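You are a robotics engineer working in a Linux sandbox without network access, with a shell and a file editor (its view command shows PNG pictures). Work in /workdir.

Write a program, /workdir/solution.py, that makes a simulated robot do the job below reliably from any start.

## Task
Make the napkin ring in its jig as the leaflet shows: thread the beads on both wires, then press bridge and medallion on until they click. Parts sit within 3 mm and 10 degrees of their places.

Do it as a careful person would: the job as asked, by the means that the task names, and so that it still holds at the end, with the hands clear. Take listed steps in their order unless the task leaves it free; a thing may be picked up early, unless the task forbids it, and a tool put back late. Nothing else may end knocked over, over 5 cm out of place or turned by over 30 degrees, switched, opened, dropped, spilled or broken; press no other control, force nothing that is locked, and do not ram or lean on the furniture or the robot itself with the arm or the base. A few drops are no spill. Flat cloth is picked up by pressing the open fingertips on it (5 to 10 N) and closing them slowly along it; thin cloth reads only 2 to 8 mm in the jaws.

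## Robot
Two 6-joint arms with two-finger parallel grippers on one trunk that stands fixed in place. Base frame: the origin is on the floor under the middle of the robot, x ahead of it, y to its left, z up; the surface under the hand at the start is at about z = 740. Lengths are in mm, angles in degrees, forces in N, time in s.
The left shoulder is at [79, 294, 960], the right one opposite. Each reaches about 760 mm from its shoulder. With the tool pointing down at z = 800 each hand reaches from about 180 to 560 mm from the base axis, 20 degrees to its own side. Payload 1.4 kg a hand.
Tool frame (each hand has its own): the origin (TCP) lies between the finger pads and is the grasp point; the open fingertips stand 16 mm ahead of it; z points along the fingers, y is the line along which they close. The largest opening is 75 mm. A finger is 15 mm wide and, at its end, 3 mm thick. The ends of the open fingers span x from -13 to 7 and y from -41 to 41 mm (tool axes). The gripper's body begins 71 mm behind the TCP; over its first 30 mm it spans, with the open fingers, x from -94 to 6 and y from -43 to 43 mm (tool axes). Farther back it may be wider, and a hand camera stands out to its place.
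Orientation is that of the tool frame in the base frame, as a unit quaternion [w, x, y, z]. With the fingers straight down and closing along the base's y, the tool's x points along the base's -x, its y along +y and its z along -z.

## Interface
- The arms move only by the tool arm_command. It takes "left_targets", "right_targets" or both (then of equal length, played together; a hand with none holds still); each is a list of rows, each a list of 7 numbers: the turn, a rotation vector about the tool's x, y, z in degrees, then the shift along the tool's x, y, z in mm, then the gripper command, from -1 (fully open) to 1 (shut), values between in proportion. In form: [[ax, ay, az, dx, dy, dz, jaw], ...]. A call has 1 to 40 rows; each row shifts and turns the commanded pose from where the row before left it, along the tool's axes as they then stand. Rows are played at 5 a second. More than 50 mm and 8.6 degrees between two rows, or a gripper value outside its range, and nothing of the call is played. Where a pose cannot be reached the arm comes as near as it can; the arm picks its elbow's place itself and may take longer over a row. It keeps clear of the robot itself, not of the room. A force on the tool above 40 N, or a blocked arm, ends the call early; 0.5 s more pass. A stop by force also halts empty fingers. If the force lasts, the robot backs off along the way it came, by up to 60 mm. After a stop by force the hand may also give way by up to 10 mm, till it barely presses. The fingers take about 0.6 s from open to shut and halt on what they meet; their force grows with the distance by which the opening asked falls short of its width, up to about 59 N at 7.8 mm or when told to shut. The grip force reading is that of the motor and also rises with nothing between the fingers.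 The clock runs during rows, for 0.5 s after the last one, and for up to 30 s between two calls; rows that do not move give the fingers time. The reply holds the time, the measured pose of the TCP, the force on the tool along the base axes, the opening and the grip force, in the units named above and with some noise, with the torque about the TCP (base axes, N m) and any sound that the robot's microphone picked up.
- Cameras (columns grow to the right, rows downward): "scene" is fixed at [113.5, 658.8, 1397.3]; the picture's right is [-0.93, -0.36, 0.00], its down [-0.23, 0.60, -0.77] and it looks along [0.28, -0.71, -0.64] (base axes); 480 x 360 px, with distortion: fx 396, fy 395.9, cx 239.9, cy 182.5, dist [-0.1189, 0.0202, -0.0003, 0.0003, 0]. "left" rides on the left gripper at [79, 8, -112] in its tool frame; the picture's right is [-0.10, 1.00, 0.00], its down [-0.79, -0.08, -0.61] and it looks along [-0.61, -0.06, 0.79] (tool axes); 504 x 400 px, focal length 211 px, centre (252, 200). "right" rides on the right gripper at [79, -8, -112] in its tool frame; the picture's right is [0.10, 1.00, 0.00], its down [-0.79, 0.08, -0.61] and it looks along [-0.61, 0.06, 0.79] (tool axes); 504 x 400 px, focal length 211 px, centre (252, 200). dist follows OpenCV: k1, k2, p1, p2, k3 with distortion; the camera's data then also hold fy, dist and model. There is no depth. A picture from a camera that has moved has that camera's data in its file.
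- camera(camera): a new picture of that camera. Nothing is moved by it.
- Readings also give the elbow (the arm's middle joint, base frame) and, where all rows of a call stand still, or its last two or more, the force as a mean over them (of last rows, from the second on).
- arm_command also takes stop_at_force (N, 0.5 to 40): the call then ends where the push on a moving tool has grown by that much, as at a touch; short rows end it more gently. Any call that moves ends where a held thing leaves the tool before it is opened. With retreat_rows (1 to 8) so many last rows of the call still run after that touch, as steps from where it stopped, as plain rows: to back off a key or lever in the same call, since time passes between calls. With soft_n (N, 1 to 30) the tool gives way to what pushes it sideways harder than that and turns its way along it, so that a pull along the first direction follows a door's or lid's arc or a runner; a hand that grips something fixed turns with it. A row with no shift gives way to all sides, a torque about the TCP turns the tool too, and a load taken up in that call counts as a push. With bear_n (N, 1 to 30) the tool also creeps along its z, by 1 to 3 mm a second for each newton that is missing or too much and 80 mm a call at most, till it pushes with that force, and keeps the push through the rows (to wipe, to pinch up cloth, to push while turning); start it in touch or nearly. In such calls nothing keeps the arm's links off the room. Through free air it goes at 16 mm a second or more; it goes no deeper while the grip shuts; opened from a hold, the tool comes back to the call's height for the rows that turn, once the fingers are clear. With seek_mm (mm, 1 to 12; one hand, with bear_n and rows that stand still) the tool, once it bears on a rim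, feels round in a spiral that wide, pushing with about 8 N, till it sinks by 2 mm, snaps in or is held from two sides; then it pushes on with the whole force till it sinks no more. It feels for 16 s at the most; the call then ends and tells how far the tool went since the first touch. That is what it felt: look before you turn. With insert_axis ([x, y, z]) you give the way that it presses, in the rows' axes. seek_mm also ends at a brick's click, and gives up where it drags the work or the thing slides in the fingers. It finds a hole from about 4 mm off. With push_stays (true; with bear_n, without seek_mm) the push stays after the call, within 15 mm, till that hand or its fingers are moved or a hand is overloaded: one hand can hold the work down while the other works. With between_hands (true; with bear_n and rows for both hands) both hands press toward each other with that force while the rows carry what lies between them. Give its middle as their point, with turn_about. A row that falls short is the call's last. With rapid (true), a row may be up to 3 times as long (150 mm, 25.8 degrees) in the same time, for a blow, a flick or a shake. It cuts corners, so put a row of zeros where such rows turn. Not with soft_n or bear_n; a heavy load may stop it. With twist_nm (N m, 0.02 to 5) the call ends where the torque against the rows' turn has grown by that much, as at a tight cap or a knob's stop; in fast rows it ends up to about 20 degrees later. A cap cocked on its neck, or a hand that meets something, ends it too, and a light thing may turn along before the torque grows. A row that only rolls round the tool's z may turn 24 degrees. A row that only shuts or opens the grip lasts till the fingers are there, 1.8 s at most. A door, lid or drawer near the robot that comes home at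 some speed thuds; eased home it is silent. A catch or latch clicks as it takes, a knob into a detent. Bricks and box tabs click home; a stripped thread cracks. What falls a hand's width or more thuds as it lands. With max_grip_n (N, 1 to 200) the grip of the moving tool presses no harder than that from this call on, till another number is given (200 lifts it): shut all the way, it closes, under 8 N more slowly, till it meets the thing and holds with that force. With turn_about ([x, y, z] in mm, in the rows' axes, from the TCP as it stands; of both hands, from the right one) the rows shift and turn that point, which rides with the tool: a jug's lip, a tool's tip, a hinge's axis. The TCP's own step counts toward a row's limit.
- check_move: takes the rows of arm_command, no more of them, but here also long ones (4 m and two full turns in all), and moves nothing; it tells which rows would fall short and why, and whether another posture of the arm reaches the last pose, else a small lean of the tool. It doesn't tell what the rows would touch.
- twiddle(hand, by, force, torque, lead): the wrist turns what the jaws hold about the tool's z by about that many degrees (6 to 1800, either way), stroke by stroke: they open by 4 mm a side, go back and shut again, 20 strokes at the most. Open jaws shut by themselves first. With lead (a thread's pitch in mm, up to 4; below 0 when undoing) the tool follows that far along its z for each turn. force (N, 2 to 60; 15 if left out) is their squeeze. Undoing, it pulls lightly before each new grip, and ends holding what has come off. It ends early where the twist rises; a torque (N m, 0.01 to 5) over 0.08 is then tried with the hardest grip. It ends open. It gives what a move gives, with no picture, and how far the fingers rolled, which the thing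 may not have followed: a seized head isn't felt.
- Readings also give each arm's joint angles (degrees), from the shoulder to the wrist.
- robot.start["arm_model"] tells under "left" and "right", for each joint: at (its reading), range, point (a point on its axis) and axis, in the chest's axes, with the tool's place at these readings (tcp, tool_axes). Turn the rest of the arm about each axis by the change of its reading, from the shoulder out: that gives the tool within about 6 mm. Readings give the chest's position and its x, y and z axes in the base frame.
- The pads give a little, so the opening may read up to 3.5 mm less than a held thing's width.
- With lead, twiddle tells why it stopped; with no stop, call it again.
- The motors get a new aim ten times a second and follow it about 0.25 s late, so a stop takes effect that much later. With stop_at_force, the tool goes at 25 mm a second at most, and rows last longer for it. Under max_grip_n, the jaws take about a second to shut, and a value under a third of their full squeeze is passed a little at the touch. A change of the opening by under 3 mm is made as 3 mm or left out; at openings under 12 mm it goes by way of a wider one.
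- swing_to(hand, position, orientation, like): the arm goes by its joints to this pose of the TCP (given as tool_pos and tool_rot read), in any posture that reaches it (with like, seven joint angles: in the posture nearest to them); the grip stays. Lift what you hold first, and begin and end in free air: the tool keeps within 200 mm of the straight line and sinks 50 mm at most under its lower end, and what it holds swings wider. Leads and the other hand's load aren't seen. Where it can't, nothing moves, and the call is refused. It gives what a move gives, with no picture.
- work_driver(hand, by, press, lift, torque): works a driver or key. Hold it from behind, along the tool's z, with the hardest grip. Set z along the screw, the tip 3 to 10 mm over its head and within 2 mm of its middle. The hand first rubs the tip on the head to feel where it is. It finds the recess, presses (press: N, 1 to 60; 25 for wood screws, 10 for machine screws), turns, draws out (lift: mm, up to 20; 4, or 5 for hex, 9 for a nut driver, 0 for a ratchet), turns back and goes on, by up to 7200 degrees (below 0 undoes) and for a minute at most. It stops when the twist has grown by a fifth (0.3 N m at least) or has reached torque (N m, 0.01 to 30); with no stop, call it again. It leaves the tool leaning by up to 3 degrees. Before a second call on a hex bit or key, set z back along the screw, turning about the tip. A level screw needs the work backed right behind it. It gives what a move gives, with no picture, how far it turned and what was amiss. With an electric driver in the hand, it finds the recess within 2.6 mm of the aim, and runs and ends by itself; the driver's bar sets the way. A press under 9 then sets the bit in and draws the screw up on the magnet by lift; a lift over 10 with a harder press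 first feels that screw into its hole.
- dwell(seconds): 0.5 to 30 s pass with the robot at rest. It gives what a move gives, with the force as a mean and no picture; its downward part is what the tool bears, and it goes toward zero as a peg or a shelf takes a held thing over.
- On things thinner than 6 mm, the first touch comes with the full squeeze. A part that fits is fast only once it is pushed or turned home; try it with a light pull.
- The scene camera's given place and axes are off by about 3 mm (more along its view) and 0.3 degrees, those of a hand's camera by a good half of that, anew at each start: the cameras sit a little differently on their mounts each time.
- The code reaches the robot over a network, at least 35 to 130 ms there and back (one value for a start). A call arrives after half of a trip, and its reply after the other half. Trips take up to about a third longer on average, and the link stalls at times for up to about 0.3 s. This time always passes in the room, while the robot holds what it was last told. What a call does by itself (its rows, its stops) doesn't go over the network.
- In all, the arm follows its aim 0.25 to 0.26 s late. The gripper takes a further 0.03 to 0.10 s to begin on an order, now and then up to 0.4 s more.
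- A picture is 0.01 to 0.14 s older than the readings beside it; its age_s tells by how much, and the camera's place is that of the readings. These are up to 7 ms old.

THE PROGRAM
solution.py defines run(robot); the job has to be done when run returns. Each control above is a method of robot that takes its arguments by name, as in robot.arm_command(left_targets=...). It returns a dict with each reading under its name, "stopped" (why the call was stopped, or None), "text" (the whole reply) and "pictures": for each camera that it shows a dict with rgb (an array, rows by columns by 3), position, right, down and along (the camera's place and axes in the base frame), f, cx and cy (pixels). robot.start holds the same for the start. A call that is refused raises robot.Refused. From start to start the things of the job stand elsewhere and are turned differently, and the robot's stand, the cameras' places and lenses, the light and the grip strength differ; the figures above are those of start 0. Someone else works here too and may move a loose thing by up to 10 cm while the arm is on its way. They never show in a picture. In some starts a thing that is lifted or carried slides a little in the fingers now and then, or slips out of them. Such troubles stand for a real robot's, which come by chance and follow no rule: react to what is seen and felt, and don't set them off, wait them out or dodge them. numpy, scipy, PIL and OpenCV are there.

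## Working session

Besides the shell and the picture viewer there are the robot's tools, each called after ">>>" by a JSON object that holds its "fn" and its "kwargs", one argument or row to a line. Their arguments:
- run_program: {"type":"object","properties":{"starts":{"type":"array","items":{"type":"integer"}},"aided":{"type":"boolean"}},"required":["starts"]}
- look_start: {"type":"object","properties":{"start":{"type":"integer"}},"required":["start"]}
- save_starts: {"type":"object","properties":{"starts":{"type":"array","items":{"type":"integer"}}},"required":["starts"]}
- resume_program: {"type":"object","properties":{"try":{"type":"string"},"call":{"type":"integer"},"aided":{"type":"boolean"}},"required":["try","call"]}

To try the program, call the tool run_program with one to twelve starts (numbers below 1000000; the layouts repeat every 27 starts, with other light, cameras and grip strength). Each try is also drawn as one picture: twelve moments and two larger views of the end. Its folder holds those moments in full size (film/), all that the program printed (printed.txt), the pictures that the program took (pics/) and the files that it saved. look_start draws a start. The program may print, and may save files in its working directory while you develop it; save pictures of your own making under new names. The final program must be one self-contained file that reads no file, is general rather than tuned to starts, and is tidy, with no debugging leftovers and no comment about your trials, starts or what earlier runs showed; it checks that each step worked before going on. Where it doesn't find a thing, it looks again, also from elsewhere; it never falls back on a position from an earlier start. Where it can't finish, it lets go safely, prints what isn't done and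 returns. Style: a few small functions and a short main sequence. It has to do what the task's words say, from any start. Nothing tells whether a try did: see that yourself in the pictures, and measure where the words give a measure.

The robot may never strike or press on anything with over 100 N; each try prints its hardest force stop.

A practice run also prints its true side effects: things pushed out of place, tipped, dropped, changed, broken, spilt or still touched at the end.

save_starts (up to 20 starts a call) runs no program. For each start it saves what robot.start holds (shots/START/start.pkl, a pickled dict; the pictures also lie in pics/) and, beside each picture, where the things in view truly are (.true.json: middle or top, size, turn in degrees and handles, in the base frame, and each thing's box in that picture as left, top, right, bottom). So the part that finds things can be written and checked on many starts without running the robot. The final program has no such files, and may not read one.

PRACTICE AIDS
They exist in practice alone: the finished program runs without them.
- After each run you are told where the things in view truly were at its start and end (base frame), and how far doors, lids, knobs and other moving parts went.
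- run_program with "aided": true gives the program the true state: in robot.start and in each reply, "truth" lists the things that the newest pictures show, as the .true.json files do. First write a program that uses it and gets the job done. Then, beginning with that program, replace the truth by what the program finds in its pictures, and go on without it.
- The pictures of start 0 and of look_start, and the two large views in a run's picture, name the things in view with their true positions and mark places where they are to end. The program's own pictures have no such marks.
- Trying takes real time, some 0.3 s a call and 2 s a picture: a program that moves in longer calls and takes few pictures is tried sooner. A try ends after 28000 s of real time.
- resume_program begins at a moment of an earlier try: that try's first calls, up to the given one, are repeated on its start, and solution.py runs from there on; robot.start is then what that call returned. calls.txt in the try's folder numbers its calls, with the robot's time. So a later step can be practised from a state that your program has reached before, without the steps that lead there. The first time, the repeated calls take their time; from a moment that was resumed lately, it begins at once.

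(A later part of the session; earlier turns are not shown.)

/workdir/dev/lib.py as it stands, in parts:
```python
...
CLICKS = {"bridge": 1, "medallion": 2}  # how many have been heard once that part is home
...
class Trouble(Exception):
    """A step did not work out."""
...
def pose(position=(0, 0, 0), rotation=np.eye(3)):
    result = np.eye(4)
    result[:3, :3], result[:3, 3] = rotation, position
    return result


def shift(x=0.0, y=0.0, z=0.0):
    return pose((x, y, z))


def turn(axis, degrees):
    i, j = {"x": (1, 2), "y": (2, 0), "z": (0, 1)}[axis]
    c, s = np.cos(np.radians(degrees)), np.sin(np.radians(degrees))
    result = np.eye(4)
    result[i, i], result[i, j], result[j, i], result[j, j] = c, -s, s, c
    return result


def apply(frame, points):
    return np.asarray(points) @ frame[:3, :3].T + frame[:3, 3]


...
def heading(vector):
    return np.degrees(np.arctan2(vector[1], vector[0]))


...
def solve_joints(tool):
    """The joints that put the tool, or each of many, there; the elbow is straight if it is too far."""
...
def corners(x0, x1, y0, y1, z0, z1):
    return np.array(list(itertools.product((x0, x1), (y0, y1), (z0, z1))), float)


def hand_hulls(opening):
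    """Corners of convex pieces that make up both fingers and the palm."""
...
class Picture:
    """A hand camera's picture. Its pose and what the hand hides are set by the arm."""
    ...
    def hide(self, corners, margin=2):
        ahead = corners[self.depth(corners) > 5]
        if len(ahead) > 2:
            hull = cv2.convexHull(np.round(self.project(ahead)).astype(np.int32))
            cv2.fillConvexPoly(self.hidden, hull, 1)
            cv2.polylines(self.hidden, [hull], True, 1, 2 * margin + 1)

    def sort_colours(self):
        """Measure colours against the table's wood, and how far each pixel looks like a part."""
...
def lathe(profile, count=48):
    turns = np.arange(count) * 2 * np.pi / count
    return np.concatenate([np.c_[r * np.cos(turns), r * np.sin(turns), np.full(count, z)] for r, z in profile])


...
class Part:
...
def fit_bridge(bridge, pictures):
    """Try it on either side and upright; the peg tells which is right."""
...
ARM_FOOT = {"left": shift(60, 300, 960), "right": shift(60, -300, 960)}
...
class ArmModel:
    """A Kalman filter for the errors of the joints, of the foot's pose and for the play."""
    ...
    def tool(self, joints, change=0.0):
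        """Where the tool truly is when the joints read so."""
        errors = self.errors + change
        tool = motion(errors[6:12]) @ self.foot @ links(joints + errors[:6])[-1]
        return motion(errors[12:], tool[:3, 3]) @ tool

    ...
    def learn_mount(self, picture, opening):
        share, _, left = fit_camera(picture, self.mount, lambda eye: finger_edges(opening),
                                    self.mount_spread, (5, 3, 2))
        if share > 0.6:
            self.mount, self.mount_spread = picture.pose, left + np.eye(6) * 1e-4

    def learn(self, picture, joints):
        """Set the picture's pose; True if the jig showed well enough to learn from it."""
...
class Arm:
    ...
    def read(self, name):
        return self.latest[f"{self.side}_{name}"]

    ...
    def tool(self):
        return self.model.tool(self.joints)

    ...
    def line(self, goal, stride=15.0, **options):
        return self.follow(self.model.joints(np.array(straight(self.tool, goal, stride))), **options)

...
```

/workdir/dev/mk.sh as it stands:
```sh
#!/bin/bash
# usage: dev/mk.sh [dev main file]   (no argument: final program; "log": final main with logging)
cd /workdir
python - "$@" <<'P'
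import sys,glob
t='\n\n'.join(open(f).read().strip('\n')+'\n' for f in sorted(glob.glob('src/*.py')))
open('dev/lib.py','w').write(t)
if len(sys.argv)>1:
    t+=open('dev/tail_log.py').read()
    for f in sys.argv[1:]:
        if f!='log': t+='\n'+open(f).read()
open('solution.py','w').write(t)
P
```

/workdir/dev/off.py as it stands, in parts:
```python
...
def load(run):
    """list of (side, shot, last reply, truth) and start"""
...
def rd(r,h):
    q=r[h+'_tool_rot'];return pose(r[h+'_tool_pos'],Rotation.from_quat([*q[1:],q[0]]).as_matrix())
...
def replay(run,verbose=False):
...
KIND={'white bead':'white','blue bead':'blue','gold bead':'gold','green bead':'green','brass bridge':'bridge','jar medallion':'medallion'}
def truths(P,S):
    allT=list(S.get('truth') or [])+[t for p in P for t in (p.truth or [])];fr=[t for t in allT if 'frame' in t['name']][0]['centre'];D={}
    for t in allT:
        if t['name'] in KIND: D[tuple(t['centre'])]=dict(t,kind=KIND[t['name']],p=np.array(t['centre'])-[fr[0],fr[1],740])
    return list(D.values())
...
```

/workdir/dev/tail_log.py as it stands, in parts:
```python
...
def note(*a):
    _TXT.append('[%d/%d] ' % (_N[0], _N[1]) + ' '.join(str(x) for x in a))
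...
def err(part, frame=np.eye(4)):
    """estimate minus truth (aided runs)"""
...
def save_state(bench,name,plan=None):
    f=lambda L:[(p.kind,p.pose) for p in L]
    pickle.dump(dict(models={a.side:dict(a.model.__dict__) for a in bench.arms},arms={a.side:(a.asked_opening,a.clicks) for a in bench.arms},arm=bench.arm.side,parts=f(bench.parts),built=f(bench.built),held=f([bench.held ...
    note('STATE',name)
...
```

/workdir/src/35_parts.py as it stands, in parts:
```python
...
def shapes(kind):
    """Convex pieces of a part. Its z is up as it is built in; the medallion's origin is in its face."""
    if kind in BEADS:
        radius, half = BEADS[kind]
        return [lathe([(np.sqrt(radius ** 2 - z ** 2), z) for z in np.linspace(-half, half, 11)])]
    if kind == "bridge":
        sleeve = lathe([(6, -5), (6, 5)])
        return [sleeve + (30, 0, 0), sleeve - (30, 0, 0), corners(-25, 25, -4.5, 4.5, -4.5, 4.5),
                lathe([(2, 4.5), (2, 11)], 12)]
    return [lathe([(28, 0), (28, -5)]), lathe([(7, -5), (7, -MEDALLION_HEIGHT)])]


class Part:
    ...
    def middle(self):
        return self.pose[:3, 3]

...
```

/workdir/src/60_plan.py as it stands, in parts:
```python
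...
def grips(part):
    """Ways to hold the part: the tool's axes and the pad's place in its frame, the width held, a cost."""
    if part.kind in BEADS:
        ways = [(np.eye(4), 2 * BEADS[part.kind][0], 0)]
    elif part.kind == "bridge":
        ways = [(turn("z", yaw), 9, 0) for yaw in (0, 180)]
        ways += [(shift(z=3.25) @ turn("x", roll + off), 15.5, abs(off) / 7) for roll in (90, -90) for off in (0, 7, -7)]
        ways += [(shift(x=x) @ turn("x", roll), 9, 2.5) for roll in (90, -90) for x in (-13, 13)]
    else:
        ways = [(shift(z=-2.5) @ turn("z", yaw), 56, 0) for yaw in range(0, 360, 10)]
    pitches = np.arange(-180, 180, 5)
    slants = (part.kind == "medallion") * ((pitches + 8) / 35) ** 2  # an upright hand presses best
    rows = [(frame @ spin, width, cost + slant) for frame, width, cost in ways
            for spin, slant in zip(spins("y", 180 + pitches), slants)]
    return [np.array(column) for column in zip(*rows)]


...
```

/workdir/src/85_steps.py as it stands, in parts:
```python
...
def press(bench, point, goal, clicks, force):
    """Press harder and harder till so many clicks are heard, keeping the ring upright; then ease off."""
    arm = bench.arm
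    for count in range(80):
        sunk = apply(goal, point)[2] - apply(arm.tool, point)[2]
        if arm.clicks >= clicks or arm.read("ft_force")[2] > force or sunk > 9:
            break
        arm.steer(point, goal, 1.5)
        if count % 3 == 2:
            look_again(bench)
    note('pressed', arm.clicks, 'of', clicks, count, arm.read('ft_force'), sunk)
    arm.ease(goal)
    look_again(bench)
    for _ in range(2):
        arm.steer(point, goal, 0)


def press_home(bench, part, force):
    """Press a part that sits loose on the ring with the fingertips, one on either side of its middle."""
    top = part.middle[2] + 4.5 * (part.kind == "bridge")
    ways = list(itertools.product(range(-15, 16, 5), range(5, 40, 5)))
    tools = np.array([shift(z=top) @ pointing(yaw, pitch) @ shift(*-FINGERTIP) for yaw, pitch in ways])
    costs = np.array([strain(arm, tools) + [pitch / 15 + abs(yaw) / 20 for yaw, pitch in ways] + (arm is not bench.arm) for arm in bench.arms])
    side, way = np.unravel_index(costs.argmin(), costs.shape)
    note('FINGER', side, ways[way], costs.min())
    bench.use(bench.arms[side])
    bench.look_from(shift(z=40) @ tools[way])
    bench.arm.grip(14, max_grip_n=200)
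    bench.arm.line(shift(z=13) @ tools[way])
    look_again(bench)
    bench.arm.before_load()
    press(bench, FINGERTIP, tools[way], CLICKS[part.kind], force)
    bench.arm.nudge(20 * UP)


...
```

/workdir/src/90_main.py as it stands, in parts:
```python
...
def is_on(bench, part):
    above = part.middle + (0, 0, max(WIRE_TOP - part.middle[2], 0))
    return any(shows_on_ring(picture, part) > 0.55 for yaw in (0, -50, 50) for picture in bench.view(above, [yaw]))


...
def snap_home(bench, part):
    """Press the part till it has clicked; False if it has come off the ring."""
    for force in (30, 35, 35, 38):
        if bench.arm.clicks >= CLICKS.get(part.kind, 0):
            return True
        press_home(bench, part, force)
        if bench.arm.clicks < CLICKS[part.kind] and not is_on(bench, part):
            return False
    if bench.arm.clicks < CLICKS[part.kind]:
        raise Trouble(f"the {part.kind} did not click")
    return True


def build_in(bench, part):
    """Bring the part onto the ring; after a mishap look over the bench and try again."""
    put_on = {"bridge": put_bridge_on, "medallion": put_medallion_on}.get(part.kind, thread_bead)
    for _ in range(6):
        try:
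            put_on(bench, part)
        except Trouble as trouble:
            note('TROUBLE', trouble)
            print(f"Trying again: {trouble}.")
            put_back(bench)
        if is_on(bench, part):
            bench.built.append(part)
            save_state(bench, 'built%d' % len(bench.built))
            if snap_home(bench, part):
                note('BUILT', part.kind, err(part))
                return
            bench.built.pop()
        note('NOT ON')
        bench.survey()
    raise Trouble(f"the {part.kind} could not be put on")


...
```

View /workdir/v/a.png

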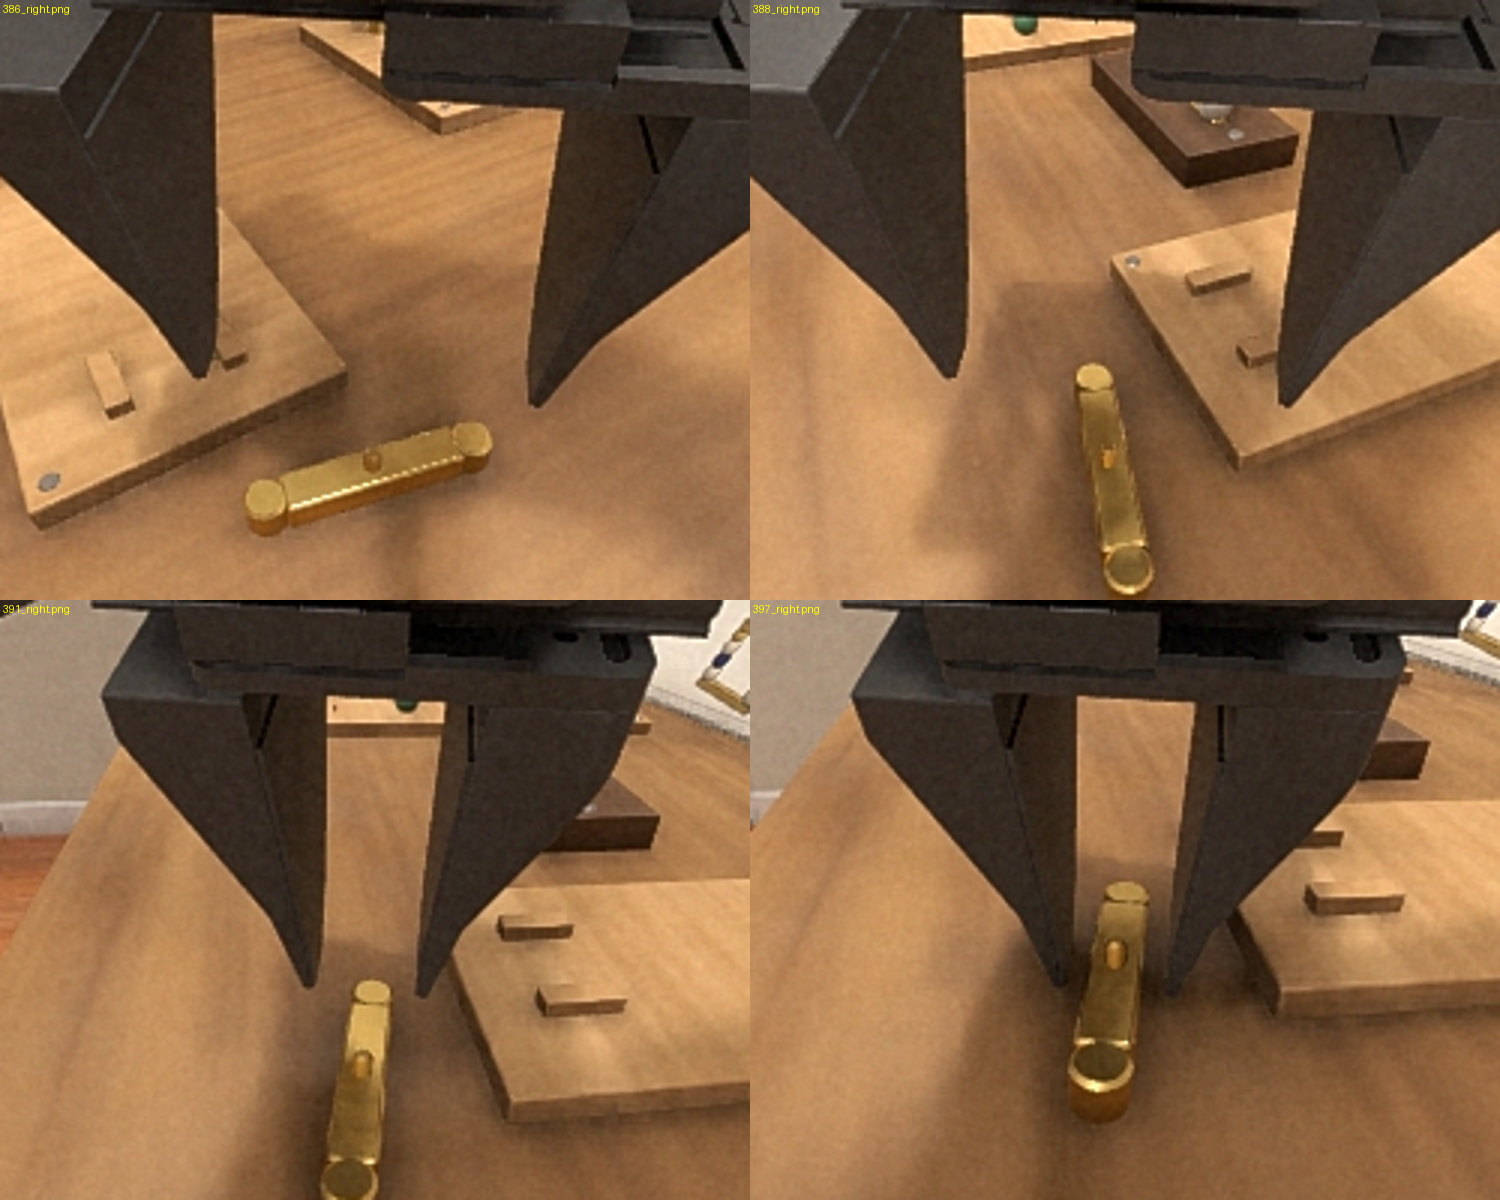

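```bash
cd /workdir; cat dev/t_parts.py; cat dev/off.py; awk '/STATE bridge_held/{f=1} f' runs/022_start2/notes.txt | cut -c1-200 | awk 'NR<=30 || (NR>30 && NR<150 && NR%6==0)' | head -60
```

```text
import sys,time; sys.path.insert(0,'/workdir/dev')
from off import *
for run in sorted(glob.glob('runs/008_*')):
    P,M,S=replay(run);T=truths(P,S);lf=find_leaflet(P);F=find_parts(P,lf);print(run,len(T),len(F),lf,np.array([p.share for p in P]));o=[]
    for f in F:
        t=min(T,key=lambda t:norm(t['p'][:2]-f.middle[:2]));d=norm(t['p'][:2]-f.middle[:2])
        if t['kind']!=f.kind or d>8: print('   FALSE',f.kind,f.middle,'%.2f'%f.score,t['kind'],round(d));continue
        if f.kind=='green': continue
        V=sorted([p for p in P if p.shows(f.middle[None]).all()],key=lambda p:norm(p.eye-f.middle))[:4];sh=fit_any(f,V)
        c=apply(f.pose,{'bridge':(0,0,3),'medallion':(0,0,-6)}.get(f.kind,(0,0,0)));tl=angle(f.pose[:3,2],UP)
        if f.kind in BEADS and tl<10 and t['tilt']<5: o.append('%s%s'%(f.kind[0],np.round(c-t['p'],1)))
        else: print('   ',f.kind,'%.2f'%f.score,c-t['p'],sh,'tilt %.0f/%d yaw %.0f/%d'%(tl,t['tilt'],heading(f.pose[:,0]),t['yaw']),np.array(getattr(f,'tries',getattr(f,'match',0))))
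    print('   ',' '.join(o).replace('  ',' '))
import sys,pickle,glob; sys.path.insert(0,'/workdir/dev')
from lib import *
from PIL import Image
np.set_printoptions(precision=2,suppress=True,linewidth=200)
def load(run):
    """list of (side, shot, last reply, truth) and start"""
    L=pickle.load(open(run+'/log.pkl','rb'));out=[]
    if isinstance(L[0],dict):
        s=int(run.split('start')[1]);S=pickle.load(open(f'/workdir/shots/{s}/start.pkl','rb'))
        return [(e['hand'],e['pic'],e['r'],e['truth']) for e in L],S
    files=iter(f for f in sorted(glob.glob(run+'/pics/*.png'),key=lambda f:int(f.split('/')[-1].split('_')[0])) if '/000_' not in f);last=L[0][2]
    for name,k,d in L[1:]:
        if name=='camera':
            p=dict(d['pictures'][k['camera']]);p['file']=next(files);p['rgb']=np.array(Image.open(p['file']).convert('RGB'));out.append((k['camera'],p,last,d.get('truth')))
        elif 'left_tool_pos' in d: last=d
    return out,L[0][2]
def rd(r,h):
    q=r[h+'_tool_rot'];return pose(r[h+'_tool_pos'],Rotation.from_quat([*q[1:],q[0]]).as_matrix())
def cam(p): return pose(p['position'],Rotation.from_matrix(np.column_stack([p[k] for k in('right','down','along')])).as_matrix())
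def replay(run,verbose=False):
    P,S=load(run);M={h:ArmModel(S,h) for h in ARM_FOOT};out=[]
    for h,p,r,t in P:
        m=M[h];pic=Picture(p);op=r[h+'_opening'];q=solve_joints(inv(ARM_FOOT[h])@rd(r,h))
        if op>70: m.learn_mount(pic,op)
        pic.pose=m.mount
        for hull in hand_hulls(op): pic.hide(hull)
        before=m.tool(q);ok=m.learn(pic,q);pic.hide(corners(-5,5,-38,38,16,79),1);pic.sort_colours();pic.side=h;pic.truth=t;pic.tool=m.tool(q);pic.file=p.get('file');pic.reply=r;pic.raw=p['rgb'];pic.ok=ok;pic.share=m.share;pic.step=step_of(m.tool(q)@inv(before),before[:3,3])
        if verbose: print(h,ok,'%.2f'%m.share,pic.step)
        out.append(pic)
    return out,M,S

KIND={'white bead':'white','blue bead':'blue','gold bead':'gold','green bead':'green','brass bridge':'bridge','jar medallion':'medallion'}
def truths(P,S):
    allT=list(S.get('truth') or [])+[t for p in P for t in (p.truth or [])];fr=[t for t in allT if 'frame' in t['name']][0]['centre'];D={}
    for t in allT:
        if t['name'] in KIND: D[tuple(t['centre'])]=dict(t,kind=KIND[t['name']],p=np.array(t['centre'])-[fr[0],fr[1],740])
    return list(D.values())
def overlay(p,parts=(),z=2,jig=True):
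    im=cv2.resize(p.raw,None,fx=z,fy=z,interpolation=cv2.INTER_CUBIC)
    def dot(u,c):
        for a in u: cv2.circle(im,tuple(np.round(((a+.5)*z-.5)*8).astype(int)),6,c,-1,cv2.LINE_AA,3)
    if jig:
        E=jig_edges(p.eye)[:,:3];dot(p.project(E[p.shows(E)]),(0,255,255))
    for f in parts:
        if p.depth(f.middle)>30:
            pts=outline(p,f.placed_pieces())[0];dot(p.project(pts[::2]),(255,0,255));dot(p.project(apply(f.pose,[(0,0,7.)])),(0,255,0))
    return im[::-1,::-1]
def tparts(T):
    return [Part(t['kind'],pose(t['p'])) for t in T if t['kind'] in BEADS]
[330/441] STATE bridge_held
[331/443]   look 0.65 [-0.8   0.46 93.6 ] ERR [-0.6  1.5 -1.4] tilt 5 yaw 89 [([525.0, -50.0, 785.0], -90.0, 0)]
[332/444]    steer 1.6 [-0.74 -0.17 92.15] [-0.19 -0.68  0.74] [-0.9, 2.6, 1.3]
[333/445]    steer 1.9 [-0.34 -0.26 91.07] [0.17 0.11 0.26] [-0.6, 2.0, 0.8]
[334/446]    steer 2.0 [ 0.25  0.1  88.34] [ 0.09  0.05 -0.14] [-1.6, 0.4, 1.2]
[335/447]    steer 2.0 [ 0.04  0.33 86.31] [ 0.03 -0.01 -0.19] [-1.3, 1.0, 0.8]
[336/448]    steer 2.0 [ 0.76  0.04 85.22] [-0.09 -0.11 -0.18] [-2.4, 2.2, 1.6]
[337/449]    steer 1.9 [-0.25 -0.32 83.49] [0.11 0.16 0.21] [0.7, -0.1, -0.7]
[338/450]    steer 2.0 [-0.14 -0.61 82.42] [-0.01  0.06  0.21] [-0.8, 1.4, 0.6]
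[339/451]    steer 2.0 [ 0.45  0.46 80.84] [0.17 0.22 0.15] [-1.2, 2.6, 2.1]
[340/452]    steer 2.0 [-0.15  0.27 79.3 ] [ 0.19  0.05 -0.48] [-0.9, 2.3, 2.4]
[341/453]    steer 2.0 [ 0.77  0.18 78.94] [-0.04 -0.06 -0.36] [1.8, -2.2, -1.7]
[342/454]    steer 1.8 [ 0.18 -0.14 78.13] [ 0.28  0.32 -0.08] [-0.3, 2.8, 2.4]
[343/455]    steer 2.0 [ 0.49 -0.03 77.26] [0.23 0.39 0.09] [0.9, 1.7, 3.9]
[345/457] opened [-0.84  0.07 -0.44]
[346/458] backed [ -0.51  -2.87 -19.73]
[348/461]    seen 0.8392857142857143 [ 0.73 -1.14 76.57] ERR [ 0.7 -0.3 -1.4] tilt 0 yaw 90 [([525.0, -50.0, 785.0], -90.0, 0)]
[348/461] STATE built9
[348/461] FINGER 0 (0, 35) 2.846579393475354
[351/466]   look 0.88 [-1.5   0.81 93.01] [([525.0, -50.0, 785.0], -90.0, 0)]
[352/467]    steer 0.1 [ 0.29 -0.94 94.1 ] [ 0.03 -0.4  -0.  ] [-3.3, 2.8, 0.8]
[353/468]    steer 1.1 [-0.74 -0.25 91.82] [0.13 0.22 0.03] [1.5, -1.9, -0.1]
[354/469]    steer 1.4 [ 0.68  0.2  91.11] [-0.09  0.07 -0.04] [-3.0, 3.2, -1.3]
[354/470]   look 0.87 [ 0.51 -0.63 92.66] [([525.0, -50.0, 785.0], -90.0, 0)]
[355/471]    steer 1.4 [ 0.33 -0.04 91.47] [ 0.08  0.28 -0.02] [-4.9, 4.2, -0.2]
[356/472]    steer 1.5 [-0.05  0.42 89.27] [-0.14  0.06 -0.09] [-3.3, 3.6, 0.9]
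[357/473]    steer 1.5 [-0.5  -0.27 88.68] [-0.28 -0.2  -0.01] [0.1, 0.1, 0.5]
[357/474]   look 0.88 [-0.06 -0.09 88.77] [([525.0, -50.0, 785.0], -90.0, 0)]
[358/475]    steer 1.5 [-0.02  0.59 84.74] [-0.23 -0.09 -0.01] [2.9, -2.5, 0.1]
[359/476]    steer 1.5 [ 1.   -0.14 85.12] [ 0.13 -0.09 -0.02] [-4.1, 2.9, 0.1]
[363/482]   look 0.87 [ 1.61 -0.96 83.8 ] [([525.0, -50.0, 785.0], -90.0, 1)]
[368/488]    steer 0.3 [ 1.12 -0.57 83.5 ] [0.25 0.58 0.02] [1.8, -1.2, 4.1]
[372/494]   look 0.86 [ 0.28 -0.46 83.74] [([525.0, -50.0, 785.0], -90.0, 0)]
[377/500]    steer 0.3 [ 0.52 -0.53 83.57] [ 0.18  0.42 -0.05] [-2.2, 2.9, 6.8]
[381/506]   look 0.87 [ 1.36 -0.46 83.46] [([526.0, -51.0, 784.0], -90.0, 1)]
[386/512]    steer 1.5 [ 1.87 -0.74 82.76] [-0.12  0.09 -0.09] [1.8, -2.3, 12.0]
[390/518]   look 0.86 [ 1.4  -0.68 83.31] [([526.0, -51.0, 784.0], -90.0, 1)]
[395/524]    steer 0.1 [ 0.92 -0.65 83.05] [ 0.09  0.41 -0.1 ] [0.9, -1.1, 14.4]
[399/530]   look 0.86 [ 0.59 -0.71 83.27] [([525.0, -51.0, 784.0], -90.0, 0)]
[404/536]    steer 0.8 [ 1.29 -0.36 82.99] [0.29 0.1  0.06] [0.9, -1.1, 16.2]
[408/542]   look 0.85 [ 0.7  -0.71 83.12] [([525.0, -51.0, 784.0], -90.0, 0)]
[413/548]    steer 0.3 [ 0.53  0.37 82.91] [ 0.07  0.57 -0.04] [-0.2, 0.4, 18.8]
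[417/554]   look 0.86 [ 0.59 -0.68 83.07] [([525.0, -51.0, 784.0], -90.0, 0)]
[422/560]    steer 0.5 [ 1.11 -0.41 82.76] [ 0.24  0.29 -0.06] [0.0, -0.7, 21.0]
[426/566]   look 0.87 [ 0.79 -0.66 82.97] [([525.0, -51.0, 784.0], -90.0, 0)]
[431/572]    steer 0.8 [ 1.2   0.36 82.54] [0.13 0.34 0.14] [-0.2, 0.4, 24.0]
[438/582]    seen 0.0 [ 0.  0. 77.] ERR [ 0.  1. -1.] tilt 0 yaw 90 [([525.0, -51.0, 785.0], -90.0, 0)]
[475/652] parts [('medallion', array([  10., -139.,   22.])), ('green', array([-48., 126.,  17.])), ('green', array([ 48., 174.,  17.]))] [  0.05 214.95]
[480/660]    steer 1.5 [ 0.21  0.43 93.93] [ 0.1  -0.23  0.19] [-4.3, 4.1, -1.4]
```

```bash
cd /workdir; cat > dev/t15.py <<'E'
import sys,time; sys.path.insert(0,'/workdir/dev')
from off import *
import lib
data=[]
for run in sorted(glob.glob('runs/022_*'))+sorted(glob.glob('runs/021_*')):
    N=open(run+'/notes.txt').read().split('\n')
    l=[x for x in N if 'inspected bridge' in x][0]; a,b=map(int,l[1:l.index(']')].split('/')); k=b-a
    L=pickle.load(open(run+'/log.pkl','rb'))
    P,M,S=replay(run)
    V=P[k-2:k]; T=[t for t in truths(V+P[:3],S) if t['kind']=='bridge'][0]
    for p in V: p.raw=None
    data.append((run,V,T))
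pickle.dump(data,open('dev/bridges.pkl','wb'))
E
time python dev/t15.py; cat > dev/t16.py <<'E'
import sys,time; sys.path.insert(0,'/workdir/dev')
from off import *
import lib
data=pickle.load(open('dev/bridges.pkl','rb'))
orig=lib.shapes
for name,(w,h,c,sc,pr) in dict(old=(4.5,4.5,0,0,2),a=(6,5,0,0,2),b=(6,5,1,0,2),c=(6,5,1,1,2),d=(5.5,5,1,1,2),e=(6,5,1.5,1,2),f=(6,5,1,1,2.4),g=(5.5,4.5,1,1,2)).items():
    def shapes(kind):
        if kind!='bridge': return orig(kind)
        sl=lathe([(6-sc,-5),(6,sc-5),(6,5-sc),(6-sc,5)])
        return [sl+(30,0,0),sl-(30,0,0),np.r_[corners(-25,25,-w,w,c-h,h-c),corners(-25,25,c-w,w-c,-h,h)],lathe([(pr,h),(pr,11)],12)]
    lib.shapes=shapes;E=[];Sh=[]
    for run,V,t in data:
        f=lib.Part('bridge',pose(t['p']+(1,1,0))@turn('z',t['yaw']+2));sh=lib.fit_bridge(f,V)
        E.append(np.r_[apply(f.pose,(0,0,3))-t['p'],(heading(f.pose[:,0])-t['yaw']+90)%180-90]);Sh.append(sh.mean())
    E=np.array(E);print(name,'share %.2f'%np.mean(Sh),'rms',np.sqrt((E**2).mean(0)),np.array(Sh))
E
python dev/t16.py
```

```text
Still running in the background as job /tmp/bash_jobs.1000/eb7579913a29 (pid 4978).
```

```bash
cat /tmp/bash_jobs.1000/eb7579913a29/stdout; tail -20 /tmp/bash_jobs.1000/eb7579913a29/stderr; free -m; df -h /workdir | tail -1
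```

```text
bash: line 159:  4981 Killed                     python dev/t15.py

real	10m51.772s
user	0m12.373s
sys	3m41.754s
Traceback (most recent call last):
  File "/workdir/dev/t16.py", line 4, in <module>
    data=pickle.load(open('dev/bridges.pkl','rb'))
                     ~~~~^^^^^^^^^^^^^^^^^^^^^^^^
FileNotFoundError: [Errno 2] No such file or directory: 'dev/bridges.pkl'
               total        used        free      shared  buff/cache   available
Mem:            3984         337        3595          13         271        3647
Swap:              0           0           0
/dev/vda        252G  2.6G   79G   4% /
```

```bash
cd /workdir; cat >> dev/off.py <<'E'
def stream(run,upto=10**9):
    """yield (index from 1, picture, models) without keeping pictures"""
    L=pickle.load(open(run+'/log.pkl','rb'));S=L[0][2];last=S;M={h:ArmModel(S,h) for h in ARM_FOOT};k=0
    files=iter(f for f in sorted(glob.glob(run+'/pics/*.png'),key=lambda f:int(f.split('/')[-1].split('_')[0])) if '/000_' not in f)
    fr=[t['centre'] for n,_,d in L if d.get('truth') for t in d['truth'] if 'frame' in t['name']][:1]
    for name,kw,d in L[1:]:
        if name!='camera':
            if 'left_tool_pos' in d: last=d
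            continue
        k+=1
        if k>upto: return
        h=kw['camera'];p=dict(d['pictures'][h]);p['file']=next(files);p['rgb']=np.array(Image.open(p['file']).convert('RGB'))
        m=M[h];pic=Picture(p);op=last[h+'_opening'];q=solve_joints(inv(ARM_FOOT[h])@rd(last,h))
        if op>73: m.learn_mount(pic,op)
        pic.pose=m.mount
        for hull in hand_hulls(op): pic.hide(hull,1)
        pic.ok=m.learn(pic,q);pic.sort_colours();pic.side=h;pic.tool=m.tool(q);pic.file=p['file'];pic.raw=p['rgb'];pic.opening=op;pic.share=m.share
        pic.truth=[dict(t,kind=KIND[t['name']],p=np.array(t['centre'])-[fr[0][0],fr[0][1],740]) for t in (d.get('truth') or []) if t['name'] in KIND]
        yield k,pic
def pic_index(line):
    a,b=map(int,line[1:line.index(']')].split('/'));return b-a
E
cat > dev/t15.py <<'E'
import sys,time; sys.path.insert(0,'/workdir/dev')
from off import *
data=[]
for run in sorted(glob.glob('runs/022_*'))+sorted(glob.glob('runs/021_*')):
    N=open(run+'/notes.txt').read().split('\n')
    k=pic_index([x for x in N if 'inspected bridge' in x][0])
    V=[p for i,p in stream(run,k) if i>k-2]
    T=[t for p in V for t in p.truth if t['kind']=='bridge'][0]
    data.append((run,V,T))
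pickle.dump(data,open('dev/bridges.pkl','wb'))
E
time python dev/t15.py && time python dev/t16.py
```

```text
old share 0.59 rms [0.45 2.09 0.05 0.56] [0.58 0.35 0.59 0.56 0.63 0.81 0.61 0.42 0.64 0.45 0.7  0.74]
a share 0.68 rms [0.53 0.76 0.09 0.53] [0.76 0.73 0.64 0.6  0.74 0.75 0.64 0.63 0.69 0.69 0.63 0.67]
b share 0.71 rms [0.69 0.6  0.14 0.5 ] [0.77 0.76 0.69 0.78 0.67 0.85 0.7  0.47 0.71 0.79 0.7  0.68]
c share 0.73 rms [0.64 0.64 0.14 0.47] [0.77 0.81 0.71 0.78 0.69 0.83 0.73 0.63 0.72 0.79 0.63 0.63]
d share 0.69 rms [0.9  1.24 0.62 0.51] [0.75 0.77 0.71 0.73 0.68 0.84 0.71 0.41 0.71 0.67 0.66 0.65]
e share 0.70 rms [0.66 0.63 0.13 0.45] [0.75 0.75 0.72 0.72 0.68 0.84 0.74 0.47 0.71 0.72 0.66 0.64]
f share 0.72 rms [0.64 0.64 0.14 0.52] [0.77 0.8  0.7  0.79 0.69 0.82 0.72 0.66 0.72 0.77 0.6  0.64]
g share 0.67 rms [0.48 2.04 0.09 0.56] [0.65 0.74 0.68 0.59 0.71 0.84 0.77 0.38 0.72 0.5  0.68 0.72]
real	0m41.029s
user	0m38.924s
sys	0m1.316s

real	0m7.938s
user	0m7.851s
sys	0m0.169s
```

```bash
cd /workdir; python - <<'P'
def sub(p,a,b):
    s=open(p).read(); assert s.count(a)==1,(p,a,s.count(a)); open(p,'w').write(s.replace(a,b))
sub('src/35_parts.py','''        sleeve = lathe([(6, -5), (6, 5)])
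        return [sleeve + (30, 0, 0), sleeve - (30, 0, 0), corners(-25, 25, -4.5, 4.5, -4.5, 4.5),
                lathe([(2, 4.5), (2, 11)], 12)]''','''        sleeve = lathe([(5, -5), (6, -4), (6, 4), (5, 5)])
        bar = np.r_[corners(-25, 25, -6, 6, -4, 4), corners(-25, 25, -5, 5, -5, 5)]
        return [sleeve + (30, 0, 0), sleeve - (30, 0, 0), bar, lathe([(2, 5), (2, 11)], 12)]''')
sub('src/60_plan.py','''[(turn("z", yaw), 9, 0) for yaw in (0, 180)]''','''[(turn("z", yaw), 12, 0) for yaw in (0, 180)]''')
sub('src/60_plan.py','''(shift(z=3.25) @ turn("x", roll + off), 15.5,''','''(shift(z=3) @ turn("x", roll + off), 16,''')
sub('src/60_plan.py','''turn("x", roll), 9, 2.5)''','''turn("x", roll), 10, 2.5)''')
sub('src/85_steps.py','''part.middle[2] + 4.5 * (part.kind''','''part.middle[2] + 5 * (part.kind''')
sub('src/85_steps.py','''for count in range(80):''','''for count in range(150):''')
sub('src/90_main.py','''    for force in (30, 35, 35, 38):
        if bench.arm.clicks >= CLICKS.get(part.kind, 0):
            return True
        press_home(bench, part, force)
        if bench.arm.clicks < CLICKS[part.kind] and not is_on(bench, part):
            return False
    if bench.arm.clicks < CLICKS[part.kind]:
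        raise Trouble(f"the {part.kind} did not click")
    return True
''','''    forces = [33, 36, 37]
    while bench.arm.clicks < CLICKS.get(part.kind, 0):
        if not forces:
            raise Trouble(f"the {part.kind} did not click")
        bench.parts.append(part)
        press_home(bench, part, forces.pop(0))
        stays = bench.arm.clicks >= CLICKS[part.kind] or is_on(bench, part)
        bench.parts.remove(part)
        if not stays:
            return False
    return True
''')
sub('src/90_main.py','''        if is_on(bench, part):
            bench.built.append(part)
            save_state(bench, 'built%d' % len(bench.built))
            if snap_home(bench, part):
                note('BUILT', part.kind, err(part))
                return
            bench.built.pop()
''','''        if is_on(bench, part) and snap_home(bench, part):
            bench.built.append(part)
            save_state(bench, 'built%d' % len(bench.built))
            note('BUILT', part.kind, err(part))
            return
''')
P
dev/mk.sh log; cat > dev/errs.py <<'E'
import sys,glob,re,numpy as np
for d in sorted(glob.glob('/workdir/runs/'+sys.argv[1])):
    kind='';first=False;o=[]
    for l in open(d+'/notes.txt'):
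        if 'inspected' in l: kind=l.split()[2];first=True
        m=re.search(r'look .*ERR \[(.*?)\] tilt (\d+)',l)
        if m and first:
            first=False;e=np.array(m.group(1).split(),float)
            o.append('%s%.1f/%.0f'%(kind[0],np.hypot(*e[:2]),e[2]))
    print(d[-11:],' '.join(o))
E
python dev/errs.py '02[12]*'; cd dev; python t_plan.py bridge 2>&1 | cut -c1-110 | head -70
```

```text
/021_start0 w0.7/0 w0.4/-1 b0.0/-0 b0.8/-0 w0.9/-0 w0.8/-0 g0.9/-0 g0.3/-0 b1.8/-1 m0.7/-0
/021_start2 w0.9/-0 w0.7/-1 b0.4/-0 b0.7/-1 w0.4/-0 w0.6/-0 g0.6/-0 g0.5/-0 b2.8/-1 m1.0/-0
/021_start3 w0.4/0 w0.5/-1 b1.1/-0 b0.3/0 w0.3/-0 w0.7/-0 g0.7/-0 g0.9/-0 b2.7/-1 m0.6/-0
/021_start5 w0.7/0 w0.4/-0 b0.3/0 b1.4/-1 w1.6/-1 w0.7/-0 g1.9/-0 g0.7/-1 b1.8/-1 m0.7/-0
/022_start1 w0.5/-0 w0.5/-1 b0.6/-0 b1.3/-0 w0.7/-1 w1.8/-0 g1.1/-1 g0.5/-0 b0.9/-1 m1.0/-0
022_start13 w1.3/-1 w0.6/-1 b0.6/-0 b0.9/-0 w0.5/-0 w0.3/-0 g0.2/0 g0.2/-0 b2.4/-2
022_start14 w0.4/-0 w1.5/-1 b0.4/-1 b0.7/-1 w0.8/-0 w0.5/-1 g1.1/1 g0.7/0 b1.8/-1 m0.1/-0
/022_start2 w0.9/-0 w1.4/-1 b0.9/-1 b0.7/-0 w0.4/-1 w0.6/-1 g1.1/-0 g0.3/-1 b1.6/-1 m0.7/1
022_start23 w0.5/-0 w0.6/-1 b0.8/0 b0.7/-0 w1.0/-1 w0.9/-0 g0.3/-1 g0.5/-1 b0.9/-2 m0.4/0
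022_start26 w0.8/-1 w0.4/-1 b0.5/-0 b0.4/-0 w0.3/-0 w1.3/-1 g0.3/-0 g0.8/-0 b0.6/-1 m0.7/-2
/022_start6 w1.0/-0 w1.4/-0 b0.7/-1 b0.9/-0 w0.5/-0 w0.8/-1 g0.9/0 g0.2/0 b0.9/-1 m0.3/0
/022_start7 w0.3/-1 w0.1/-0 b0.6/-1 b0.7/-0 w0.4/-0 w0.1/0 g0.6/0 g0.5/-0 b2.0/-1 m0.3/-1
0 bridge [-66 -65   6] 0s c3.4  g14 right w16.0 pad[-3.5 3. 11.2] pick z[-0. 0. -1.] y[-0.77 -0.64 -0. ] q[44 
1 bridge [-100   83    6] 1s c8.3  g8 left w10.0 pad[-10.5 -0. 12.3] pick z[0.09 0.01 -1. ] y[-0.07 1. 0. ] q[
2 bridge [97 -9  6] 1s c1.2 REGRIP g14 right w16.0 pad[2.5 3. 12. ] pick z[0.51 0.26 -0.82] y[-0.45 0.89 0. ] 
2 bridge [-170   30    6] 0s c2.8  g14 left w16.0 pad[-1. -3. 11.2] pick z[-0.06 -0.06 -1. ] y[0.71 -0.71 0. ]
3 bridge [-153  -29    6] 0s c2.9  g14 right w16.0 pad[-1. 3. 11.2] pick z[0.06 0.06 -1. ] y[-0.74 0.67 0. ] q
4 bridge [-130   86    6] 1s c5.1  g14 left w16.0 pad[1. -3. 13.1] pick z[-0.12 -0.02 -0.99] y[0.97 0.19 -0.12
5 bridge [-186  130    6] 0s c4.1  g14 left w16.0 pad[-3.5 -3. 11.2] pick z[-0. 0. -1.] y[-0.95 0.33 0. ] q[-3
6 bridge [101  64   6] 1s c9.3 REGRIP g8 left w10.0 pad[-9.7 0. 17.8] pick z[0.35 0.12 -0.93] y[-0.64 0.76 -0.
6 bridge [-170   30    6] 0s c3.8  g14 left w16.0 pad[-3.5 -3. 13.1] pick z[-0.06 -0.11 -0.99] y[0.5 0.86 -0.1
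7 bridge [ 140 -149    6] 1s c4.7 REGRIP g14 right w16.0 pad[2.5 -3. 12.7] pick z[0.11 0.76 -0.64] y[-0.99 0.1
7 bridge [-170   30    6] 0s c4.4  g14 right w16.0 pad[-1. -3. 12.] pick z[0.09 0.15 -0.98] y[-0.87 0.5 0. ] q
8 bridge [ 111 -202    6] 1s c4.8  g14 right w16.0 pad[2.5 3. 12. ] pick z[0.22 0.36 -0.91] y[-0.85 0.53 -0. ]
9 bridge [88 54  6] 1s c2.2 REGRIP g14 right w16.0 pad[2.5 -3. 12. ] pick z[0.33 0.47 -0.82] y[-0.82 0.57 0. ]
9 bridge [-110  -10    6] 0s c3.3  g14 left w16.0 pad[-1. -3. 11.2] pick z[0.06 0.06 -1. ] y[-0.71 0.71 0. ] q
10 bridge [71 18  6] 1s c1.6 REGRIP g14 left w16.0 pad[2.5 3. 12. ] pick z[0.29 0.18 -0.94] y[-0.52 0.86 0. ] 
10 bridge [-170   30    6] 0s c3.8  g14 right w16.0 pad[-3.5 3. 11.2] pick z[0. -0. -1.] y[0.71 0.71 0. ] q[52
11 bridge [  16 -121   16] 0s c3.9  g14 right w16.0 pad[-1. 3. 11.2] pick z[0.04 0.08 -1. ] y[-0.9 0.44 0. ] q
12 bridge [-165   79    6] 0s c3.3  g14 left w16.0 pad[2.5 3. 12. ] pick z[0.33 -0.11 -0.94] y[0.31 0.95 0. ] 
13 bridge [-119 -185    5] 0s c1.9  g14 right w12.0 pad[2.5 0. 12.7] pick z[0.08 0.33 -0.94] y[-0.97 0.22 0. ]
14 bridge [-104 -130    6] 1s c7.3  g8 right w10.0 pad[-10.5 -0. 11.2] pick z[0. 0. -1.] y[-0.93 0.36 0. ] q[3
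15 bridge [-171  121    6] 0s c3.9  g14 left w16.0 pad[-3.5 -3. 13.1] pick z[0.04 -0.12 -0.99] y[-0.31 0.94 -0
16 bridge [  -3 -176   16] 0s c3.0  g14 right w16.0 pad[-1. 3. 12.] pick z[0.16 -0.07 -0.98] y[0.42 0.91 0. ] 
17 bridge [-121 -174    6] 0s c2.9  g14 right w16.0 pad[-1. 3. 11.2] pick z[-0.02 0.09 -1. ] y[-0.98 -0.21 -0.
18 bridge [-153  118    6] 0s c2.8  g14 left w16.0 pad[-3.5 -3. 11.2] pick z[0. -0. -1.] y[1. -0.03 0. ] q[-46
19 bridge [ 116 -134    6] 1s c6.2  g14 right w16.0 pad[2.5 3. 12.7] pick z[0.39 0.51 -0.77] y[-0.8 0.6 0. ] q
20 bridge [   4 -115   16] 1s c4.6  g14 right w16.0 pad[-1. 3. 12.] pick z[0.11 0.13 -0.98] y[-0.78 0.63 0. ] 
21 bridge [ 78 -66   6] 1s c5.5  g14 right w16.0 pad[2.5 -3. 12. ] pick z[0.33 -0.11 -0.94] y[0.31 0.95 0. ] q
22 bridge [-190   53    6] 0s c3.6  g14 left w16.0 pad[-3.5 3. 11.2] pick z[-0. -0. -1.] y[0.79 -0.62 0. ] q[-
23 bridge [-129  141    6] 3s c12.3  g10 left w16.0 pad[-3.5 3. 13.8] pick z[0.13 0.08 -0.99] y[0.99 -0.05 0.1
24 bridge [-141 -171    6] 1s c4.8  g14 right w16.0 pad[-3.5 3. 13.1] pick z[0.1 0.07 -0.99] y[0.79 0.6 0.12] 
25 bridge [-150    3    6] 0s c3.0  g14 right w16.0 pad[-1. 3. 11.2] pick z[-0.05 0.07 -1. ] y[-0.85 -0.53 0. 
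26 bridge [ -72 -175   16] 2s c3.9 REGRIP g14 right w10.0 pad[14. -0. 12.3] pick z[-0.03 0.08 -1. ] y[0.94 0.3
26 bridge [-170 -150    6] 0s c3.4  g14 right w16.0 pad[-3.5 3. 11.2] pick z[0. 0. -1.] y[-0.26 0.97 -0. ] q[2
```

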